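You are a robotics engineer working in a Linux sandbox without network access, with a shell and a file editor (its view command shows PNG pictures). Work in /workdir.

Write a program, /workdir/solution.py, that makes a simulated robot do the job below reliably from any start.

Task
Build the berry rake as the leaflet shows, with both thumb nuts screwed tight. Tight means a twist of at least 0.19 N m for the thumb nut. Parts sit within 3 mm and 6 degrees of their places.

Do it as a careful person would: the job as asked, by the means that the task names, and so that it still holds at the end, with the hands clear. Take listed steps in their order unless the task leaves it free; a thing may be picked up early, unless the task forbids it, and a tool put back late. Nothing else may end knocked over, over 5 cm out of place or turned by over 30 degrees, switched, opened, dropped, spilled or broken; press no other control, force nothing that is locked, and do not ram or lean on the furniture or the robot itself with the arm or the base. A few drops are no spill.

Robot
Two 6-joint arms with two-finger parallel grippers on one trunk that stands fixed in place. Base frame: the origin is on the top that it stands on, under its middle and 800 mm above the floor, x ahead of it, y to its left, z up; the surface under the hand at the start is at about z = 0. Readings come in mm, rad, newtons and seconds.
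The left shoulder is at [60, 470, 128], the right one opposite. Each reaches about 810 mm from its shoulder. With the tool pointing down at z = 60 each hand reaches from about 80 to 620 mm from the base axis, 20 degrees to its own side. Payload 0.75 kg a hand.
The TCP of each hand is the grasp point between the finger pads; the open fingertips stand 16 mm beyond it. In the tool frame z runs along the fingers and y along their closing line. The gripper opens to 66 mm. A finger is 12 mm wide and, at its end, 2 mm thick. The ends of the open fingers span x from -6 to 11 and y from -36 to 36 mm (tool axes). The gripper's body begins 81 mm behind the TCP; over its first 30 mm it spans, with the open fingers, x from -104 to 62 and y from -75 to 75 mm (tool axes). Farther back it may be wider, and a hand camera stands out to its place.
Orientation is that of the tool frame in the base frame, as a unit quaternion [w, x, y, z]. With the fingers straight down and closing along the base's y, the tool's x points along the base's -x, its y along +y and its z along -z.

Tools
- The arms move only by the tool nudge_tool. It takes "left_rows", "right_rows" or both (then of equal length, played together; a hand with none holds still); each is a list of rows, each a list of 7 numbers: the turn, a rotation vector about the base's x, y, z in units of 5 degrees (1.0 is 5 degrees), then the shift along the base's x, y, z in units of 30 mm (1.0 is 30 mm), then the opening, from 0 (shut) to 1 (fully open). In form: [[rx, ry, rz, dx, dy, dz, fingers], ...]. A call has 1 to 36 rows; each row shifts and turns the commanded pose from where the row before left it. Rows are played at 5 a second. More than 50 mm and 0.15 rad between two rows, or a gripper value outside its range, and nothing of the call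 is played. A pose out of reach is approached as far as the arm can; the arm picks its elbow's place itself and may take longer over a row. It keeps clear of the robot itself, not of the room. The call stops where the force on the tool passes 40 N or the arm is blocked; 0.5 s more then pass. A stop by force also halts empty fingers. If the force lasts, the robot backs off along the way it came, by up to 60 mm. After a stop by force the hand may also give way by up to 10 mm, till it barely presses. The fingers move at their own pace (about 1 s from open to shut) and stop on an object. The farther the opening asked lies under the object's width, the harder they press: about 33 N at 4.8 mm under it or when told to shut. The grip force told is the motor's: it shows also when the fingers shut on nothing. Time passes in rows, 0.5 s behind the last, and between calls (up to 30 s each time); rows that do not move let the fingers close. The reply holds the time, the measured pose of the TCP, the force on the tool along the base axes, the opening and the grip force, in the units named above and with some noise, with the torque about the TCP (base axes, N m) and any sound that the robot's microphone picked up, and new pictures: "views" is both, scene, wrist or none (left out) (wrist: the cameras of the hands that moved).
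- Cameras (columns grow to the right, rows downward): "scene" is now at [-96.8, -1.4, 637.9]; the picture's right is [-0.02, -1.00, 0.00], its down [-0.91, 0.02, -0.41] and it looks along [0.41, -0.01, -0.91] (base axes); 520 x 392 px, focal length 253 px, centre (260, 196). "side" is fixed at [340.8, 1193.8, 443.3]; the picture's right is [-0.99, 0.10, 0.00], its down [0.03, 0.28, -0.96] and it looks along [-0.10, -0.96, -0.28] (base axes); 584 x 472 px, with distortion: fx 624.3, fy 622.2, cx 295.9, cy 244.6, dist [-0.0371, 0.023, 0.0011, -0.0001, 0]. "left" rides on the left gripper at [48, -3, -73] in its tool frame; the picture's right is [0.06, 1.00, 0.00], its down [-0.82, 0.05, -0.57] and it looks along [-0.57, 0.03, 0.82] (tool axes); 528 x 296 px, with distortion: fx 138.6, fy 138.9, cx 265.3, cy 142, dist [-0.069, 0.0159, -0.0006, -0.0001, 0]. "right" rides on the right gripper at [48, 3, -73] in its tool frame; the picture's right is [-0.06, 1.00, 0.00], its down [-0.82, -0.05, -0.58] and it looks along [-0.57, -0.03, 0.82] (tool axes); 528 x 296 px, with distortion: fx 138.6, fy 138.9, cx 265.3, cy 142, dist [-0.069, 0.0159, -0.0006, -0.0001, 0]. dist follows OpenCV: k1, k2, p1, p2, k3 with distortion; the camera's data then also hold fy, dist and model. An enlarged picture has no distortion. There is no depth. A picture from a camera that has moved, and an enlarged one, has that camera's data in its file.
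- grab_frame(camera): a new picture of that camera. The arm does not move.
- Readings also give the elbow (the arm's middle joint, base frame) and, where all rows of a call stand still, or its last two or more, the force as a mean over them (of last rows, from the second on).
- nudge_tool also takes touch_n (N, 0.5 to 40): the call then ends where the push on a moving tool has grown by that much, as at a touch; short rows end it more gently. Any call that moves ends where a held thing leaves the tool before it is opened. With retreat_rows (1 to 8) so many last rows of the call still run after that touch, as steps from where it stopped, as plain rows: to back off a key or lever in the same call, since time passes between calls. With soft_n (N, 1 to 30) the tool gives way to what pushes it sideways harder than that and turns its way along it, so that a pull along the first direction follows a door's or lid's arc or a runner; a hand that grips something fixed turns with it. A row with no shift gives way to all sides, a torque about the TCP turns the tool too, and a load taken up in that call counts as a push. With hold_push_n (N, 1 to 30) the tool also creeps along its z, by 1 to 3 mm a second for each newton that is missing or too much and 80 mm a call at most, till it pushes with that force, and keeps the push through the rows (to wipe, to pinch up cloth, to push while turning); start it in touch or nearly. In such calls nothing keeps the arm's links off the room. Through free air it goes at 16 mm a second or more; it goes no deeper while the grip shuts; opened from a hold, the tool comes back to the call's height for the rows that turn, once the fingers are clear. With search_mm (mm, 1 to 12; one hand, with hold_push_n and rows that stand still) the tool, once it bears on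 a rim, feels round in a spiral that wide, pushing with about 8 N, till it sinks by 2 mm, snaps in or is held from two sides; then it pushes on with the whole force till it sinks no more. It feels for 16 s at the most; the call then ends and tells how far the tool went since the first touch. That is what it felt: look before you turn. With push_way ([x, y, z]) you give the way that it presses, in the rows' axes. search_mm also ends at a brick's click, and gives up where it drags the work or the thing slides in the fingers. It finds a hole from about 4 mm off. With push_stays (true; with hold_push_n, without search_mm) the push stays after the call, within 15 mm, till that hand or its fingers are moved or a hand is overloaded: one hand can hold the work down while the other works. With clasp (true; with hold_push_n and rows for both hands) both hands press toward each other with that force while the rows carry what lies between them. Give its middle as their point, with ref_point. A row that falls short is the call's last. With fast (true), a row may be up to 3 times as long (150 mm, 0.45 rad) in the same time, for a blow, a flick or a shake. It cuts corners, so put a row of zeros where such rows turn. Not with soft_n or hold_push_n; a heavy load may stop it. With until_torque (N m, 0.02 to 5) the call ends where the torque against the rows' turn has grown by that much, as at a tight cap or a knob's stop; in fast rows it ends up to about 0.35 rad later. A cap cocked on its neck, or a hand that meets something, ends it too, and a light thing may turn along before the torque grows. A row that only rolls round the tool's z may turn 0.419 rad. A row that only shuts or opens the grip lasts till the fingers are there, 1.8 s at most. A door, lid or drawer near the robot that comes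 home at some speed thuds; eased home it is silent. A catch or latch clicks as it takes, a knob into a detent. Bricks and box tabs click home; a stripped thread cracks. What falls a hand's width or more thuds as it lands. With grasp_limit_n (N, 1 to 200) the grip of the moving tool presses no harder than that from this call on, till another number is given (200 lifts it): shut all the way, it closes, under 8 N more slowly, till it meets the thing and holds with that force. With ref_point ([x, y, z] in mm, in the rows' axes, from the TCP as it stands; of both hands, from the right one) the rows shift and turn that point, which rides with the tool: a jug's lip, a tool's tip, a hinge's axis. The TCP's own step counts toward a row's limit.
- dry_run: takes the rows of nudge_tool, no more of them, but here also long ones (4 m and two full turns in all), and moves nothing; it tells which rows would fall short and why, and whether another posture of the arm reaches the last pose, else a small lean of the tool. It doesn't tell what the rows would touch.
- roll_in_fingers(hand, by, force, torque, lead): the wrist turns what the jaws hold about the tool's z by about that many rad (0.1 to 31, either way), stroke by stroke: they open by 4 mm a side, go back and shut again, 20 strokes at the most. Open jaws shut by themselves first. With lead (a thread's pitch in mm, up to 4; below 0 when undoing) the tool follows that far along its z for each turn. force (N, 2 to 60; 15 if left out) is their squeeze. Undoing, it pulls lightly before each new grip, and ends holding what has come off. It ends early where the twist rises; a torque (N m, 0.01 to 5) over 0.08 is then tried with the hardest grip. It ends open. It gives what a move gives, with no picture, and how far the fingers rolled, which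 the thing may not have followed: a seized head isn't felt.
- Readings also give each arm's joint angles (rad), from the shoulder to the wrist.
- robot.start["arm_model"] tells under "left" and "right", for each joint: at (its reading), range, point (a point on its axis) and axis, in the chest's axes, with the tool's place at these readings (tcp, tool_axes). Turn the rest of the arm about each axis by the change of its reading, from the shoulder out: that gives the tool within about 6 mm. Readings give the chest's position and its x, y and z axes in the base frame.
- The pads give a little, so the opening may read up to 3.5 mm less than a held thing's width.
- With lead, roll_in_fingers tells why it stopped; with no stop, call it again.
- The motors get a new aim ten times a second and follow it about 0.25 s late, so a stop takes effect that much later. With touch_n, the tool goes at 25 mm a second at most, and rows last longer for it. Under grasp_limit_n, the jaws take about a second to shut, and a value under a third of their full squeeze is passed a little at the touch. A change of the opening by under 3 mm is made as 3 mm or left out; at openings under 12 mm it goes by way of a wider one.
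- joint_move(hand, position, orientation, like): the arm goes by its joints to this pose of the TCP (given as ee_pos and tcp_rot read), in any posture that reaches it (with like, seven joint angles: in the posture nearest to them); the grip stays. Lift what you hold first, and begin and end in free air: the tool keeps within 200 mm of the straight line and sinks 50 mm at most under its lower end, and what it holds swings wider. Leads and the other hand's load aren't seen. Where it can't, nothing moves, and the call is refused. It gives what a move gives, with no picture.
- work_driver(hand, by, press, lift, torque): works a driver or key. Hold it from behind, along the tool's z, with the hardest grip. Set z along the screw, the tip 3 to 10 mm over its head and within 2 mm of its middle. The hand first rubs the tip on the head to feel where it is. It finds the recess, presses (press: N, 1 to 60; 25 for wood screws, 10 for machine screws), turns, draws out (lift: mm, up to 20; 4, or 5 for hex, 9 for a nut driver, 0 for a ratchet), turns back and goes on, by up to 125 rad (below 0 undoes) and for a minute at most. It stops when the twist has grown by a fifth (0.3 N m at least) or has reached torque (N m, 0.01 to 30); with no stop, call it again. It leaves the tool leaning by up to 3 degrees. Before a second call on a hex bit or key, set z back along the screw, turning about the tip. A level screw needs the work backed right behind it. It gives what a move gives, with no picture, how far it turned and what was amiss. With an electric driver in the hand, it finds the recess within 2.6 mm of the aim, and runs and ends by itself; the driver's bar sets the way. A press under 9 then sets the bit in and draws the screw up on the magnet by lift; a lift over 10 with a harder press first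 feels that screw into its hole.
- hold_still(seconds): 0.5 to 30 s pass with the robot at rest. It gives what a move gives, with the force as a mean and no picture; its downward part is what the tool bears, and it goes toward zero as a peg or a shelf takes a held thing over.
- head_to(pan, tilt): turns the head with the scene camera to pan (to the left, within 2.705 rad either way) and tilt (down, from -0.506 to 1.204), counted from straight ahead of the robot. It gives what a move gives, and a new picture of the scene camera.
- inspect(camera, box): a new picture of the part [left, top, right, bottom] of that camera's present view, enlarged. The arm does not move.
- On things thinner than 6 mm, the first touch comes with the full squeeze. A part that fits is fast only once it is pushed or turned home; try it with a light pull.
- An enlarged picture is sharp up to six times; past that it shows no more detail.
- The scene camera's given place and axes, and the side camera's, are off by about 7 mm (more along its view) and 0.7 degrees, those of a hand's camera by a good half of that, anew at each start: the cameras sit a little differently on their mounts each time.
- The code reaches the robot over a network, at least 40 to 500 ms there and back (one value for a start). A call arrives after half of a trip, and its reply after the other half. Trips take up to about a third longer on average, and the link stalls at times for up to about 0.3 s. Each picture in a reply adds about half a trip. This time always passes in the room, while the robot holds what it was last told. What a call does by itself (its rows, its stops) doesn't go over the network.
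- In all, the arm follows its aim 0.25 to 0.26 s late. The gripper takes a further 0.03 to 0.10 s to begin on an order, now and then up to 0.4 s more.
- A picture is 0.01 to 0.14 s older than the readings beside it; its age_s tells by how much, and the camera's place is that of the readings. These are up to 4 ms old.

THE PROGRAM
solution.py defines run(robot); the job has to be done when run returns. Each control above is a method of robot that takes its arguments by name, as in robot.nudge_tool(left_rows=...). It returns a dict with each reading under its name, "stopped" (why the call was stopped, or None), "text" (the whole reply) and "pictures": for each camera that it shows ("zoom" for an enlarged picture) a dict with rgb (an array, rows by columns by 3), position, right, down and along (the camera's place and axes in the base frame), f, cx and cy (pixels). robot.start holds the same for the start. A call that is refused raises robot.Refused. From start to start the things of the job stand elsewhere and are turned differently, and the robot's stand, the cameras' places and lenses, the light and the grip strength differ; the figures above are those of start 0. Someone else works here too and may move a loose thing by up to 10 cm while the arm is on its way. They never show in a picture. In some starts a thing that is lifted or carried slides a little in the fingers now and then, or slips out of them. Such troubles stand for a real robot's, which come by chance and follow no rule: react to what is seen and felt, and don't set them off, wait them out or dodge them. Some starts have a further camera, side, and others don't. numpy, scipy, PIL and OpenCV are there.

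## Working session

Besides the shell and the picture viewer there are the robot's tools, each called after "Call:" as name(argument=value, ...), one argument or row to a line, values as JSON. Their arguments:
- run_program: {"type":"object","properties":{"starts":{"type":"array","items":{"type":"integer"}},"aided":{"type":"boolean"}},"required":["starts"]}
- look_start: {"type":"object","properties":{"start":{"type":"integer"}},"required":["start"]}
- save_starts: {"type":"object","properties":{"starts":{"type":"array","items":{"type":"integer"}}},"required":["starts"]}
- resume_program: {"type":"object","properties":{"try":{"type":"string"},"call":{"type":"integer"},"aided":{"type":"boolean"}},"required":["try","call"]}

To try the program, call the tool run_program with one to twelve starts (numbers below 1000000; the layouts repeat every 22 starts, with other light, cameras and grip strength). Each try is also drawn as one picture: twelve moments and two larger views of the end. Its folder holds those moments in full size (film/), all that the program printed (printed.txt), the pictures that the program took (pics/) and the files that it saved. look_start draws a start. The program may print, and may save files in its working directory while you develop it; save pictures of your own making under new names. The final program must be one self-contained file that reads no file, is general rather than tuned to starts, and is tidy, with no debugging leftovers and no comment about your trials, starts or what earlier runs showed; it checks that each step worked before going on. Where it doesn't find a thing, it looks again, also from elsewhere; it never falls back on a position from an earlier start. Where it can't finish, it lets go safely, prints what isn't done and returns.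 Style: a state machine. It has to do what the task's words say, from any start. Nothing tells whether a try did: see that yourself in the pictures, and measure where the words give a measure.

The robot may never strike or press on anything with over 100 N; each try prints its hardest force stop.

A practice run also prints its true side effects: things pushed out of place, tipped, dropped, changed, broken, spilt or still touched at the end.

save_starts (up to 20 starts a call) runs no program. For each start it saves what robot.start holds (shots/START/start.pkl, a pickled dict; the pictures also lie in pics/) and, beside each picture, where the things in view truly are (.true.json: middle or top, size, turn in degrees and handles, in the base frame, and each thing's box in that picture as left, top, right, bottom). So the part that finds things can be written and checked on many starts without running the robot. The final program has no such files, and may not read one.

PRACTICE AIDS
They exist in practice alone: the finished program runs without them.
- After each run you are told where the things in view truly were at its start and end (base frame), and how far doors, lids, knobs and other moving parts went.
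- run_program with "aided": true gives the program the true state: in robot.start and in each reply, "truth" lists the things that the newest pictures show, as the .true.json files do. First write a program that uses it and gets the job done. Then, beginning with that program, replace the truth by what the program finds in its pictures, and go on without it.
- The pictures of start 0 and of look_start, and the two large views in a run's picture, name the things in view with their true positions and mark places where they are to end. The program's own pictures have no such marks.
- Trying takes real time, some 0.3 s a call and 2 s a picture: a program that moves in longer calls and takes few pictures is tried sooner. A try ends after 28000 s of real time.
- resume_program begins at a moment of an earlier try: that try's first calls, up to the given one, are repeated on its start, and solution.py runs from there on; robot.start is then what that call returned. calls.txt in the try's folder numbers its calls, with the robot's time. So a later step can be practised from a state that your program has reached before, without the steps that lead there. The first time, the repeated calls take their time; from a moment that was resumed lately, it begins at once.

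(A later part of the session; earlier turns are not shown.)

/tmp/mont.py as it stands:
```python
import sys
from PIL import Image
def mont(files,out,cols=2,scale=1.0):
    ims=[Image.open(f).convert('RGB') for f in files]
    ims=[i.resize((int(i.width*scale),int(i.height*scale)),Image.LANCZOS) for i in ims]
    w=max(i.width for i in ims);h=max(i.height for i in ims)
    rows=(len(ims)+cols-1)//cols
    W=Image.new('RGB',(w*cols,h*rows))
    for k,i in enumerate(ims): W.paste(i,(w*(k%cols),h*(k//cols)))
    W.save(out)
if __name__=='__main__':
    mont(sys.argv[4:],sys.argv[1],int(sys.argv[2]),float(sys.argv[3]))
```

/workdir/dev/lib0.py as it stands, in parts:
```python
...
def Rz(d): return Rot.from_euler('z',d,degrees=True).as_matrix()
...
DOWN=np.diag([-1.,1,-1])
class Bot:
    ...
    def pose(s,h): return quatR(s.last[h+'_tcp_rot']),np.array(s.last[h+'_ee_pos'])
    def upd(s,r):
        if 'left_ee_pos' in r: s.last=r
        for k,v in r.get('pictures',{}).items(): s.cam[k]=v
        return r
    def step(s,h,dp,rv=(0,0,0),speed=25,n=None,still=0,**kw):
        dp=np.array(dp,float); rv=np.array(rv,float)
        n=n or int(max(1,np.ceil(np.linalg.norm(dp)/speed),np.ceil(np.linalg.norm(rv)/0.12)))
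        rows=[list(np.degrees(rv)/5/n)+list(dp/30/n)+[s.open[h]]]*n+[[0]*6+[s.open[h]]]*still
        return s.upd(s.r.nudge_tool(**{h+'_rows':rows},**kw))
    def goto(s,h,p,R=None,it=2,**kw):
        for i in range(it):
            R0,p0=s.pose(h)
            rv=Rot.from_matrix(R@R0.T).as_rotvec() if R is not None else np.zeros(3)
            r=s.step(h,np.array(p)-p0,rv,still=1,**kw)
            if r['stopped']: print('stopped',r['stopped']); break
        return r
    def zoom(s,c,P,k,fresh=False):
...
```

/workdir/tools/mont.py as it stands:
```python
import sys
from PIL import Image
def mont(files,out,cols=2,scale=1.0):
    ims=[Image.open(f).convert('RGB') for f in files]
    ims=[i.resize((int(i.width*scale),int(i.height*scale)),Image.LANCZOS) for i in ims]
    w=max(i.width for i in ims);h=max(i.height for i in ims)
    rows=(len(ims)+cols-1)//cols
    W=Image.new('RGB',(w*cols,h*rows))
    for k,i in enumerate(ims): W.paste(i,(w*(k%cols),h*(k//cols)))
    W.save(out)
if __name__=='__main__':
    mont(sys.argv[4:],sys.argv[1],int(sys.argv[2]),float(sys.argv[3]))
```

View /tmp/o.png

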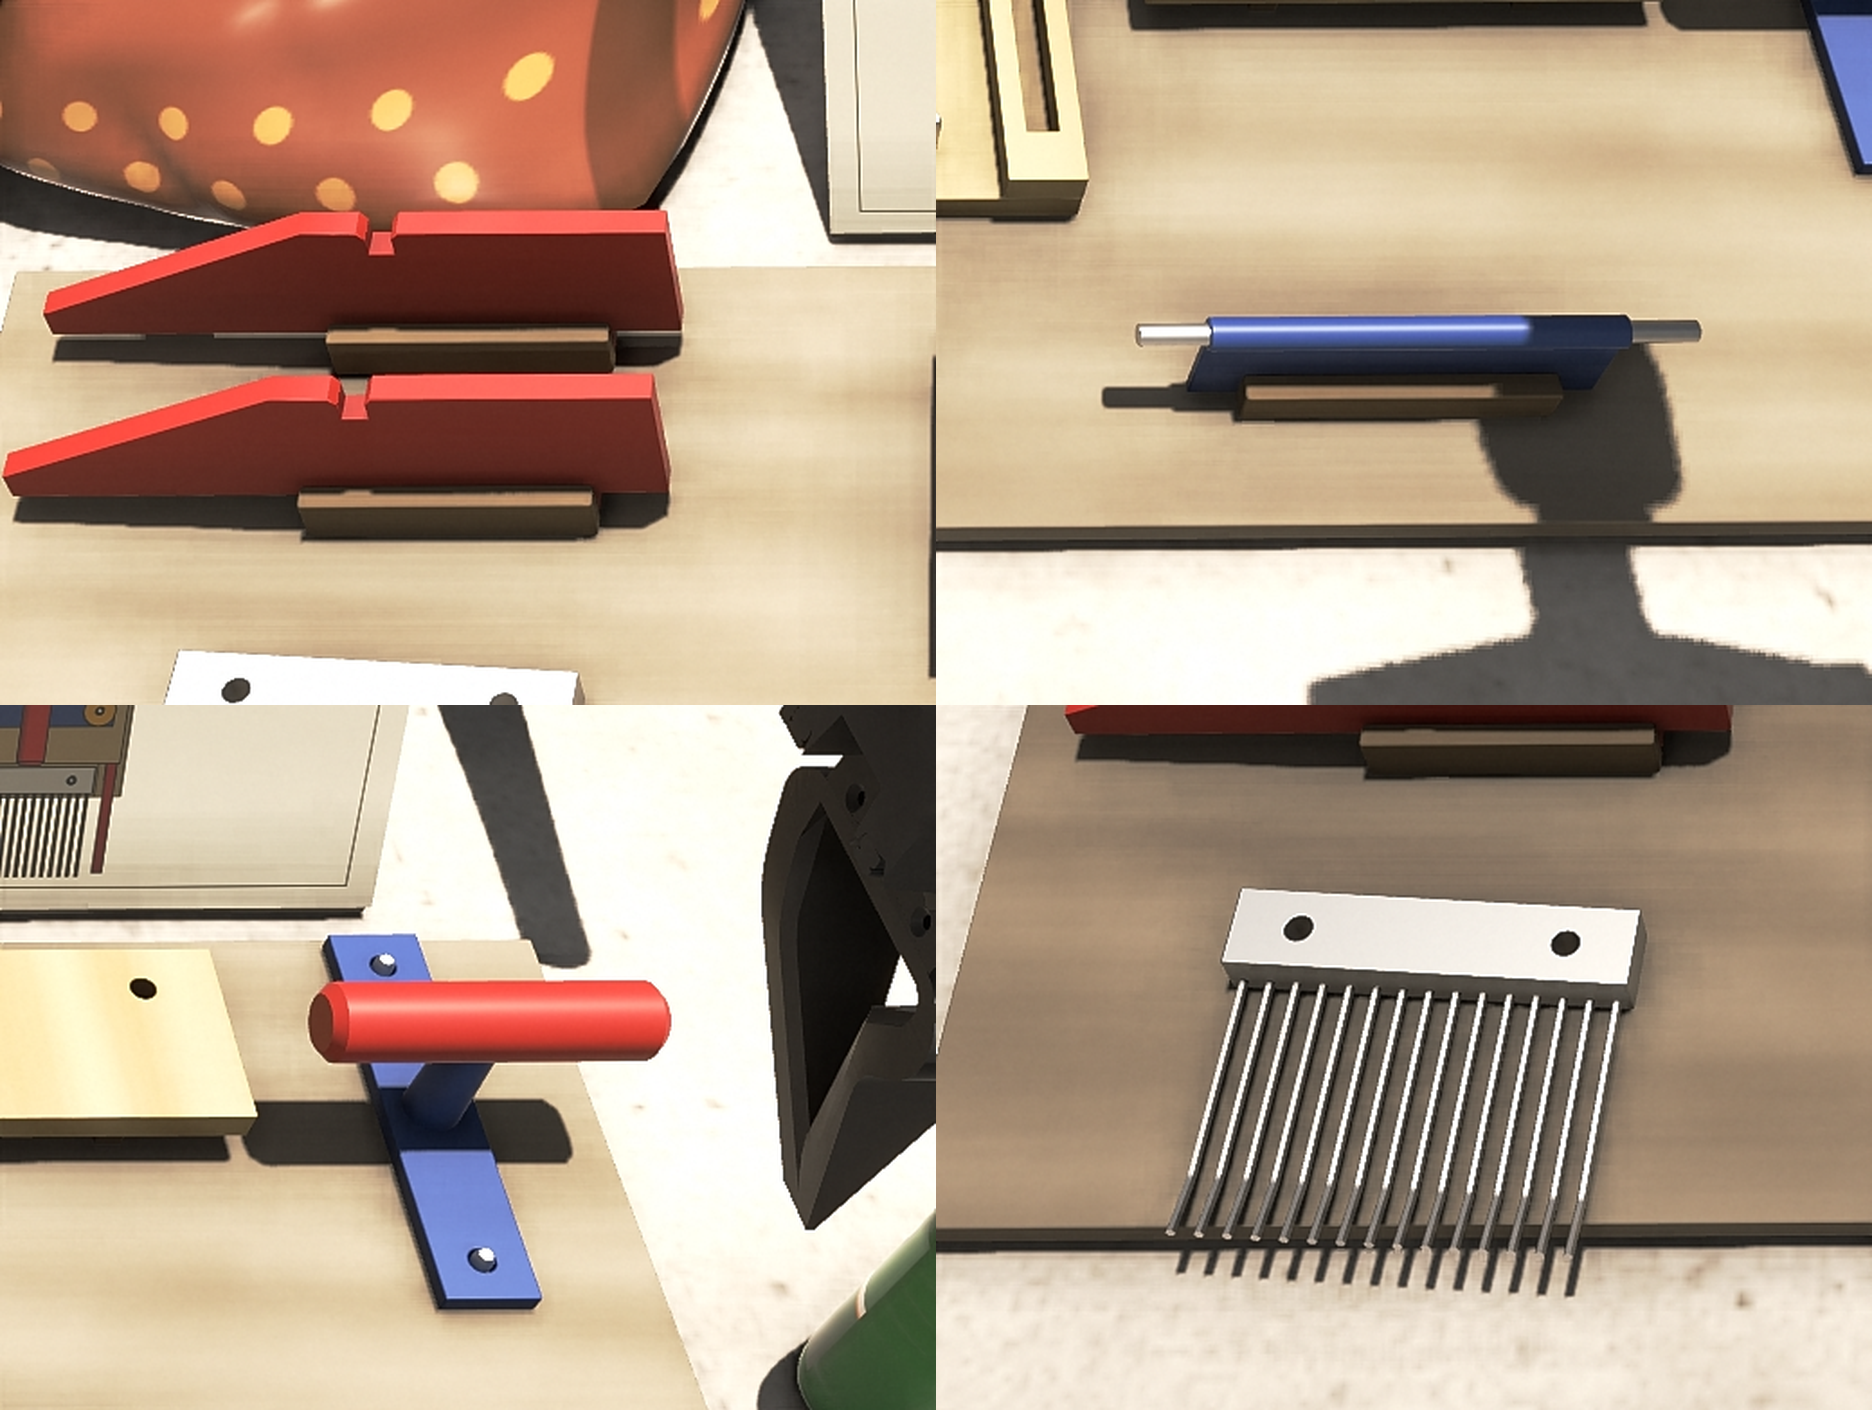

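```bash
cd /workdir; cat > /tmp/bp.py <<'E'
import numpy as np, json
from scipy.spatial.transform import Rotation as Rot
P='runs/003_start0/pics/'
def cam(f,side=False):
    c=json.load(open(P+f+'_zoom.json'))
    rv,t=([0.10375307,-0.25667079,-0.29170393],[-4.48679157,1.75279875,4.76974788]) if not side else ([0.11978974,0.28733755,-0.18319221],[0.79272012,8.14198682,2.24482784])
    c['R']=Rot.from_rotvec(np.radians(rv)).as_matrix()@np.array([c['right'],c['down'],c['along']]).T; c['p']=np.array(c['position'])+t
    return c
def bp(c,uv,ax,val,off=(0,0),s=1.8):
    d=c['R']@[((uv[0]-off[0])/s-c['cx'])/c['f'],((uv[1]-off[1])/s-c['cy'])/c['f'],1]
    return (c['p']+d*(val-c['p'][ax])/d[ax]).round(1)
c=cam('006')
print('side near face x=324')
for uv in [(4,478),(15,495),(265,400),(330,400),(339,406),(343,418),(366,418),(367,405),(372,398),(657,398),(671,470),(668,492),(298,491),(596,490),(303,535)]: print(uv,bp(c,uv,0,324))
print('holder top z=29',[bp(c,uv,2,29) for uv in[(298,491),(596,490),(300,505),(598,505)]])
c=cam('008');o=(936,0)
print('gate z=43',[bp(c,uv,2,43,o) for uv in[(1137,335),(1210,333),(1630,331),(1700,331)]])
print('gate x=221.5',[bp(c,uv,0,221.5,o) for uv in[(1188,390),(1598,388),(1200,348)]])
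print('gate holder',[bp(c,uv,2,25,o) for uv in[(1243,376),(1556,374),(1243,398),(1562,395)]])
print('board front', bp(c,(1400,523),2,13,o),bp(c,(1400,541),2,0,o))
c=cam('010');o=(0,705)
print('handle z=19',[bp(c,uv,2,19,o) for uv in[(329,936),(415,935),(442,1299),(541,1298),(383,964),(482,1259),(468,1259),(497,1259)]])
print('grip z=60',[bp(c,uv,2,60,o) for uv in[(322,1022),(662,1021),(500,982),(500,1061)]])
print('post z=19',[bp(c,uv,2,19,o) for uv in[(402,1105),(470,1110),(437,1132)]])
print('top z=33',[bp(c,uv,2,33,o) for uv in[(211,950),(257,1116),(143,988),(129,988),(157,988)]])
print('board corner',bp(c,(528,940),2,13,o))
c=cam('012');o=(936,705)
print('comb z=27',[bp(c,uv,2,27,o) for uv in[(1241,889),(1639,910),(1223,962),(1632,985),(1298,928),(1565,943),(1550,943),(1580,943)]])
for z in (18,21,24):print('tines',z,[bp(c,uv,2,z,o) for uv in[(1243,984),(1616,1003),(1190,1178),(1582,1200),(1170,1232),(1567,1256)]])
E
python3 /tmp/bp.py
```

```text
side near face x=324
(4, 478) [324.  276.5  31.6]
(15, 495) [324.  276.1  23.1]
(265, 400) [324.  197.1  68.1]
(330, 400) [324.  180.1  68. ]
(339, 406) [324.  178.3  65.2]
(343, 418) [324.  178.3  59.6]
(366, 418) [324.  172.2  59.6]
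(367, 405) [324.  170.8  65.6]
(372, 398) [324.  168.9  68.8]
(657, 398) [324.   94.2  68.1]
(671, 470) [324.   94.1  33.8]
(668, 492) [324.   96.1  22.8]
(298, 491) [324.  197.8  24.3]
(596, 490) [324.  115.8  24. ]
(303, 535) [324.  201.3   1.5]
holder top z=29 [array([320.9, 196.3,  29. ]), array([320.7, 114.9,  29. ]), array([316.4, 195.1,  29. ]), array([315.9, 113.9,  29. ])]
gate z=43 [array([ 222., -136.,   43.]), array([ 222.5, -154.2,   43. ]), array([ 222.4, -258.6,   43. ]), array([ 222.3, -275.9,   43. ])]
gate x=221.5 [array([ 221.5, -153.9,   12.9]), array([ 221.5, -259.5,   12.7]), array([ 221.5, -152.7,   36.8])]
gate holder [array([ 219.5, -165.4,   25. ]), array([ 219.5, -244.7,   25. ]), array([ 213.4, -164.5,   25. ]), array([ 213.7, -245. ,   25. ])]
board front [ 184.9 -201.8   13. ] [ 185.6 -205.1    0. ]
handle z=19 [array([ 407.2, -342.9,   19. ]), array([ 407.4, -368.3,   19. ]), array([ 283.7, -341.8,   19. ]), array([ 283.8, -368.4,   19. ]), array([ 396.8, -356. ,   19. ]), array([ 296.1, -356.1,   19. ]), array([ 296.2, -352.3,   19. ]), array([ 296.1, -360.1,   19. ])]
grip z=60 [array([ 346.1, -311.3,   60. ]), array([ 345.8, -403.1,   60. ]), array([ 359.3, -363.3,   60. ]), array([ 332.9, -355.6,   60. ])]
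post z=19 [array([ 346.8, -348.1,   19. ]), array([ 345. , -366.8,   19. ]), array([ 337.6, -355.4,   19. ])]
top z=33 [array([ 391.5, -300.1,   33. ]), array([ 333.9, -299.5,   33. ]), array([ 378. , -277.6,   33. ]), array([ 378. , -273.6,   33. ]), array([ 378. , -281.6,   33. ])]
board corner [ 410.  -404.9   13. ]
comb z=27 [array([272.1, 221. ,  27. ]), array([265.1, 115.5,  27. ]), array([250.5, 221.9,  27. ]), array([243.2, 115.4,  27. ]), array([260.4, 204.1,  27. ]), array([255.5, 133.9,  27. ]), array([255.5, 137.8,  27. ]), array([255.5, 130. ,  27. ])]
tines 18 [array([248.8, 218.6,  18. ]), array([242.7, 120.7,  18. ]), array([194.8, 222.5,  18. ]), array([188.4, 124.1,  18. ]), array([180.6, 224.8,  18. ]), array([173.8, 126.3,  18. ])]
tines 21 [array([247.3, 217.6,  21. ]), array([241.2, 120.1,  21. ]), array([193.5, 221.4,  21. ]), array([187.1, 123.5,  21. ]), array([179.3, 223.7,  21. ]), array([172.6, 125.7,  21. ])]
tines 24 [array([245.7, 216.6,  24. ]), array([239.6, 119.6,  24. ]), array([192.2, 220.4,  24. ]), array([185.8, 122.9,  24. ]), array([178.1, 222.7,  24. ]), array([171.4, 125.1,  24. ])]
```

```bash
cd /workdir; cat > dev/e2.py <<'E'
import pickle
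def run(robot):
    b=Bot(robot)
    b.goto('left',[160,330,280],DOWN,it=1)
    b.goto('right',[60,-150,120],DOWN,it=2)
    b.upd(robot.head_to(pan=0,tilt=0.95))
    log=[]
    for o in (1,0.7,0.4,0.12,0):
        b.open['right']=o
        r=b.step('right',[0,0,0],n=1,still=3)
        b.upd(robot.grab_frame(camera='right'))
        r1=b.upd(robot.inspect(camera='right',box=[176,70,352,169]))
        log.append((o,dict(b.last,pictures=None),b.cam['right'],b.cam['zoom']))
        print(o,r['right_opening'])
    b.open['right']=0.5
    b.goto('right',[130,-100,120],DOWN,it=2)
    R,p=b.pose('right')
    b.zoom('side',p+[0,0,40],4); log.append(('side',dict(b.last,pictures=None),b.cam['zoom']))
    b.zoom('side',p+[0,0,120],2); log.append(('side',dict(b.last,pictures=None),b.cam['zoom']))
    b.goto('right',[130,-100,120],Rz(90)@DOWN,it=2)
    b.zoom('side',p+[0,0,40],4); log.append(('side',dict(b.last,pictures=None),b.cam['zoom']))
    b.zoom('side',p+[0,0,120],2); log.append(('side',dict(b.last,pictures=None),b.cam['zoom']))
    pickle.dump(log,open('log.pkl','wb'))
    b.goto('right',[250,-120,150],DOWN,it=2)
    def show(tag):
        R,p=b.pose('right'); print(tag,round(b.last['clock'],1),p,np.degrees(Rot.from_matrix(R@DOWN.T).as_rotvec()).round(2),b.last['right_wrist_force'])
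    show('start')
    for ax in range(3):
        for sg in (1,-1):
            for i in range(8):
                d=np.zeros(3);d[ax]=sg
                b.step('right',d,still=1); show((ax,sg))
    for i in range(3):
        b.upd(robot.hold_still(seconds=2)); show('still')
E
cat dev/lib0.py dev/e2.py > solution.py
```

```text
(no output)
```

Call:
run_program(
  starts=[0],
)

```text
start 0: the program ran to its end; ended at 83 s after 80 calls; force stops 0; side effects: none; picture: runs/004_start0/film.png
truly, at the start (base frame, mm): steel comb middle [224.0, 170.0, 20.0], turned -94.0 degrees; red side middle [383.0, 185.0, 41.0], turned -90.0 degrees; red side middle [328.0, 185.0, 41.0], turned -90.0 degrees; blue gate middle [223.0, -205.0, 30.0], turned -90.0 degrees; top board middle [363.0, -227.0, 28.0], turned -90.0 degrees; rake handle middle [346.0, -355.0, 42.0], turned 0.0 degrees; thumb nut middle [233.0, -68.0, 21.0], turned 179.0 degrees; thumb nut middle [264.0, 350.0, 8.0], turned -109.0 degrees; rake body middle [330.0, -55.0, 62.0], turned -90.0 degrees; rake parts board middle [298.0, -55.0, 15.0], turned -90.0 degrees; berry rake leaflet middle [525.0, -155.0, 133.0], turned -90.0 degrees; pouch top middle [519.0, 343.0, 127.0]; mycorrhizae pouch middle [459.0, 378.0, 54.0], turned -121.0 degrees; worm castings sack middle [643.0, 229.0, 106.0], turned -125.0 degrees; small spray bottle middle [270.0, -485.0, 112.0], turned 110.0 degrees; sack top middle [704.0, 205.0, 332.0]
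truly, at the end (base frame, mm): steel comb middle [224.0, 170.0, 20.0], turned -94.0 degrees; red side middle [383.0, 185.0, 41.0], turned -90.0 degrees; red side middle [328.0, 185.0, 41.0], turned -90.0 degrees; blue gate middle [223.0, -205.0, 30.0], turned -90.0 degrees; top board middle [363.0, -227.0, 28.0], turned -90.0 degrees; rake handle middle [346.0, -355.0, 42.0], turned 0.0 degrees; thumb nut middle [233.0, -68.0, 21.0], turned 179.0 degrees; thumb nut middle [264.0, 350.0, 8.0], turned -109.0 degrees; rake parts board middle [298.0, -55.0, 15.0], turned -90.0 degrees; rake body middle [330.0, -55.0, 62.0], turned -90.0 degrees; berry rake leaflet middle [525.0, -155.0, 133.0], turned -90.0 degrees; small spray bottle middle [270.0, -485.0, 112.0], turned 110.0 degrees; ball of twine middle [333.0, 534.0, 35.0], turned -90.0 degrees; mycorrhizae pouch middle [459.0, 378.0, 54.0], turned -121.0 degrees; pouch top middle [519.0, 343.0, 127.0]; small spray bottle trigger middle [280.0, -514.0, 180.0], turned to -0.0 degrees (shut 0.0, open 20.0)
truly, parts that move: small spray bottle trigger turns from 0 (shut) to 20 (open) degrees: -0 at the start, -0 to -0 on the way, -0 at the end
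  -0.57 -0.46] [1.3, 1.7, 1.2]
(1, 1) 46.2 [ 254.9 -117.3  150.4] [ 0.   -0.57 -0.46] [-0.8, -2.8, -0.1]
(1, 1) 47.2 [ 254.5 -117.1  150.4] [ 0.   -0.57 -0.46] [-1.0, -3.2, -0.7]
(1, 1) 48.2 [ 254.1 -116.7  150.5] [ 0.   -0.46 -0.46] [-1.1, -5.9, -1.0]
(1, 1) 49.1 [ 253.8 -115.9  149.6] [-0.11 -0.46 -0.46] [-2.7, -6.8, -1.9]
(1, 1) 50.1 [ 253.9 -115.   150.1] [-0.11 -0.46 -0.46] [-3.3, -6.7, -2.6]
(1, 1) 51.0 [ 253.6 -114.3  149.5] [-0.23 -0.46 -0.46] [-4.2, -7.0, -2.8]
(1, 1) 52.0 [ 253.8 -113.4  149.7] [-0.11 -0.46 -0.46] [-1.9, -6.9, -2.0]
(1, -1) 53.0 [ 253.5 -113.3  149.7] [-0.11 -0.46 -0.46] [-0.9, -2.3, -1.1]
(1, -1) 53.9 [ 253.5 -113.3  149.7] [-0.11 -0.46 -0.46] [-0.5, -1.6, -1.5]
(1, -1) 54.9 [ 253.6 -113.1  149.7] [ 0.   -0.46 -0.46] [1.6, 2.7, -0.4]
(1, -1) 55.9 [ 253.6 -113.1  149.7] [ 0.   -0.46 -0.46] [2.5, 3.1, 0.5]
(1, -1) 56.8 [ 253.5 -113.3  149.5] [-0.11 -0.46 -0.46] [3.2, 6.0, 1.7]
(1, -1) 57.8 [ 253.4 -113.9  149.1] [-0.11 -0.46 -0.46] [2.9, 5.6, 2.2]
(1, -1) 58.8 [ 252.9 -114.8  147.6] [-0.34 -0.23 -0.46] [3.5, 7.4, 2.4]
(1, -1) 59.7 [ 252.3 -115.8  146.6] [-0.46 -0.23 -0.46] [3.3, 7.3, 2.2]
(2, 1) 60.7 [ 252.3 -115.8  147.1] [-0.34 -0.23 -0.46] [3.0, 7.0, 1.0]
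(2, 1) 61.7 [ 252.  -116.   147.3] [-0.46 -0.23 -0.46] [1.7, 6.0, -0.5]
(2, 1) 62.6 [ 251.7 -116.5  147.8] [-0.46 -0.23 -0.46] [3.1, 5.5, -0.5]
(2, 1) 63.6 [ 251.1 -117.6  147.8] [-0.8  -0.11 -0.34] [-0.4, 1.5, -3.1]
(2, 1) 64.5 [ 250.8 -118.1  147.9] [-0.92  0.   -0.34] [-1.0, 1.7, -2.4]
(2, 1) 65.5 [ 250.8 -118.1  147.9] [-0.92  0.   -0.34] [0.1, 0.9, -3.7]
(2, 1) 66.5 [ 250.7 -118.8  149.8] [-1.03  0.   -0.34] [-1.1, -0.2, -2.9]
(2, 1) 67.5 [ 250.7 -118.7  149.8] [-1.03  0.   -0.34] [0.1, 1.4, -3.3]
(2, -1) 68.4 [ 250.4 -118.7  150.7] [-0.92 -0.11 -0.34] [1.8, 3.2, -3.0]
(2, -1) 69.4 [ 250.6 -118.7  150.7] [-0.92 -0.11 -0.34] [0.3, 2.9, -0.9]
(2, -1) 70.3 [ 250.9 -118.2  150.7] [-0.69 -0.23 -0.34] [0.4, 3.6, -0.2]
(2, -1) 71.3 [ 251.5 -117.5  150.7] [-0.46 -0.34 -0.34] [1.7, 5.8, 0.1]
(2, -1) 72.3 [ 251.7 -117.   150.7] [-0.34 -0.46 -0.34] [0.9, 4.9, 0.7]
(2, -1) 73.2 [ 252.1 -116.7  150.1] [-0.34 -0.34 -0.46] [3.2, 5.1, 0.7]
(2, -1) 74.2 [ 252.4 -116.6  149.6] [-0.23 -0.46 -0.46] [2.8, 6.8, 2.4]
(2, -1) 75.2 [ 252.6 -116.1  149.7] [ 0.   -0.46 -0.46] [1.6, 4.7, 1.9]
still 77.7 [ 252.6 -116.1  149.7] [ 0.   -0.46 -0.46] [1.8, 4.5, 1.8]
still 80.3 [ 252.6 -116.1  149.7] [ 0.   -0.46 -0.46] [2.1, 4.9, 1.7]
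still 82.8 [ 252.6 -116.1  149.7] [ 0.   -0.46 -0.46] [2.6, 4.6, 2.5]
```

```bash
cd /workdir; head -32 runs/004_start0/printed.txt; ls runs/004_start0 runs/004_start0/pics | grep -v json | tr '\n' ' '; P=runs/004_start0/pics; python3 tools/mont.py /tmp/o.png 3 1 $(ls $P/*.png | tail -n +6 | head -10 | sed -n '1p;2p;5p;6p;9p;10p'); python3 tools/mont.py /tmp/o2.png 4 0.8 $(ls $P/*.png | tail -n 4)
```

```text
1 66.0
0.7 46.0
0.4 26.0
0.12 8.1
0 0.0
start 28.9 [ 250.1 -120.   150.2] [-0.34 -0.46  0.  ] [-4.5, -6.5, -1.9]
(0, 1) 29.8 [ 250.4 -119.6  150.2] [-0.23 -0.46 -0.11] [-3.3, -5.1, -1.1]
(0, 1) 30.8 [ 251.1 -118.9  150.3] [-0.23 -0.46 -0.11] [-4.9, -6.5, -1.8]
(0, 1) 31.8 [ 252.6 -119.3  150.6] [-0.23 -0.57 -0.34] [-3.5, -5.6, -3.7]
(0, 1) 32.7 [ 252.6 -119.3  150.6] [-0.23 -0.57 -0.34] [-4.6, -5.8, -3.0]
(0, 1) 33.7 [ 254.6 -119.   150.7] [-0.23 -0.57 -0.46] [-3.8, -5.7, -1.4]
(0, 1) 34.6 [ 256.1 -119.4  150.6] [-0.23 -0.46 -0.57] [-4.3, -6.4, -2.5]
(0, 1) 35.6 [ 256.8 -119.9  150.5] [-0.23 -0.46 -0.57] [-3.5, -5.1, -0.7]
(0, 1) 36.6 [ 257.5 -119.8  150.4] [-0.23 -0.46 -0.46] [-4.2, -5.4, -1.6]
(0, -1) 37.5 [ 257.8 -119.4  150.6] [-0.11 -0.46 -0.57] [-3.0, -3.5, -0.5]
(0, -1) 38.5 [ 257.8 -119.4  150.6] [-0.11 -0.46 -0.57] [-1.3, -2.5, -0.7]
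(0, -1) 39.5 [ 257.8 -119.3  150.6] [-0.11 -0.46 -0.57] [-0.1, -1.3, -0.2]
(0, -1) 40.4 [ 257.9 -119.2  150.6] [-0.11 -0.46 -0.57] [-1.0, -0.8, 0.5]
(0, -1) 41.4 [ 257.5 -118.8  150.6] [ 0.   -0.46 -0.46] [1.1, 2.1, 1.4]
(0, -1) 42.4 [ 257.5 -118.8  150.6] [ 0.   -0.46 -0.46] [2.0, 2.2, 1.8]
(0, -1) 43.3 [ 256.1 -117.8  150.4] [ 0.   -0.46 -0.46] [2.8, 3.9, 1.8]
(0, -1) 44.3 [ 256.  -117.7  150.4] [ 0.   -0.57 -0.46] [2.5, 3.9, 2.1]
(1, 1) 45.3 [ 255.2 -117.4  150.4] [ 0.   -0.57 -0.46] [1.3, 1.7, 1.2]
(1, 1) 46.2 [ 254.9 -117.3  150.4] [ 0.   -0.57 -0.46] [-0.8, -2.8, -0.1]
(1, 1) 47.2 [ 254.5 -117.1  150.4] [ 0.   -0.57 -0.46] [-1.0, -3.2, -0.7]
(1, 1) 48.2 [ 254.1 -116.7  150.5] [ 0.   -0.46 -0.46] [-1.1, -5.9, -1.0]
(1, 1) 49.1 [ 253.8 -115.9  149.6] [-0.11 -0.46 -0.46] [-2.7, -6.8, -1.9]
(1, 1) 50.1 [ 253.9 -115.   150.1] [-0.11 -0.46 -0.46] [-3.3, -6.7, -2.6]
(1, 1) 51.0 [ 253.6 -114.3  149.5] [-0.23 -0.46 -0.46] [-4.2, -7.0, -2.8]
(1, 1) 52.0 [ 253.8 -113.4  149.7] [-0.11 -0.46 -0.46] [-1.9, -6.9, -2.0]
(1, -1) 53.0 [ 253.5 -113.3  149.7] [-0.11 -0.46 -0.46] [-0.9, -2.3, -1.1]
(1, -1) 53.9 [ 253.5 -113.3  149.7] [-0.11 -0.46 -0.46] [-0.5, -1.6, -1.5]
runs/004_start0: calls.txt film film.png log.pkl pics printed.txt solution.py  runs/004_start0/pics: 000_left.png 000_right.png 000_scene.png 000_side.png 005_scene.png 007_right.png 008_zoom.png 010_right.png 011_zoom.png 014_right.png 015_zoom.png 017_right.png 018_zoom.png 020_right.png 021_zoom.png 025_zoom.png 026_zoom.png 030_zoom.png 031_zoom.png 
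```

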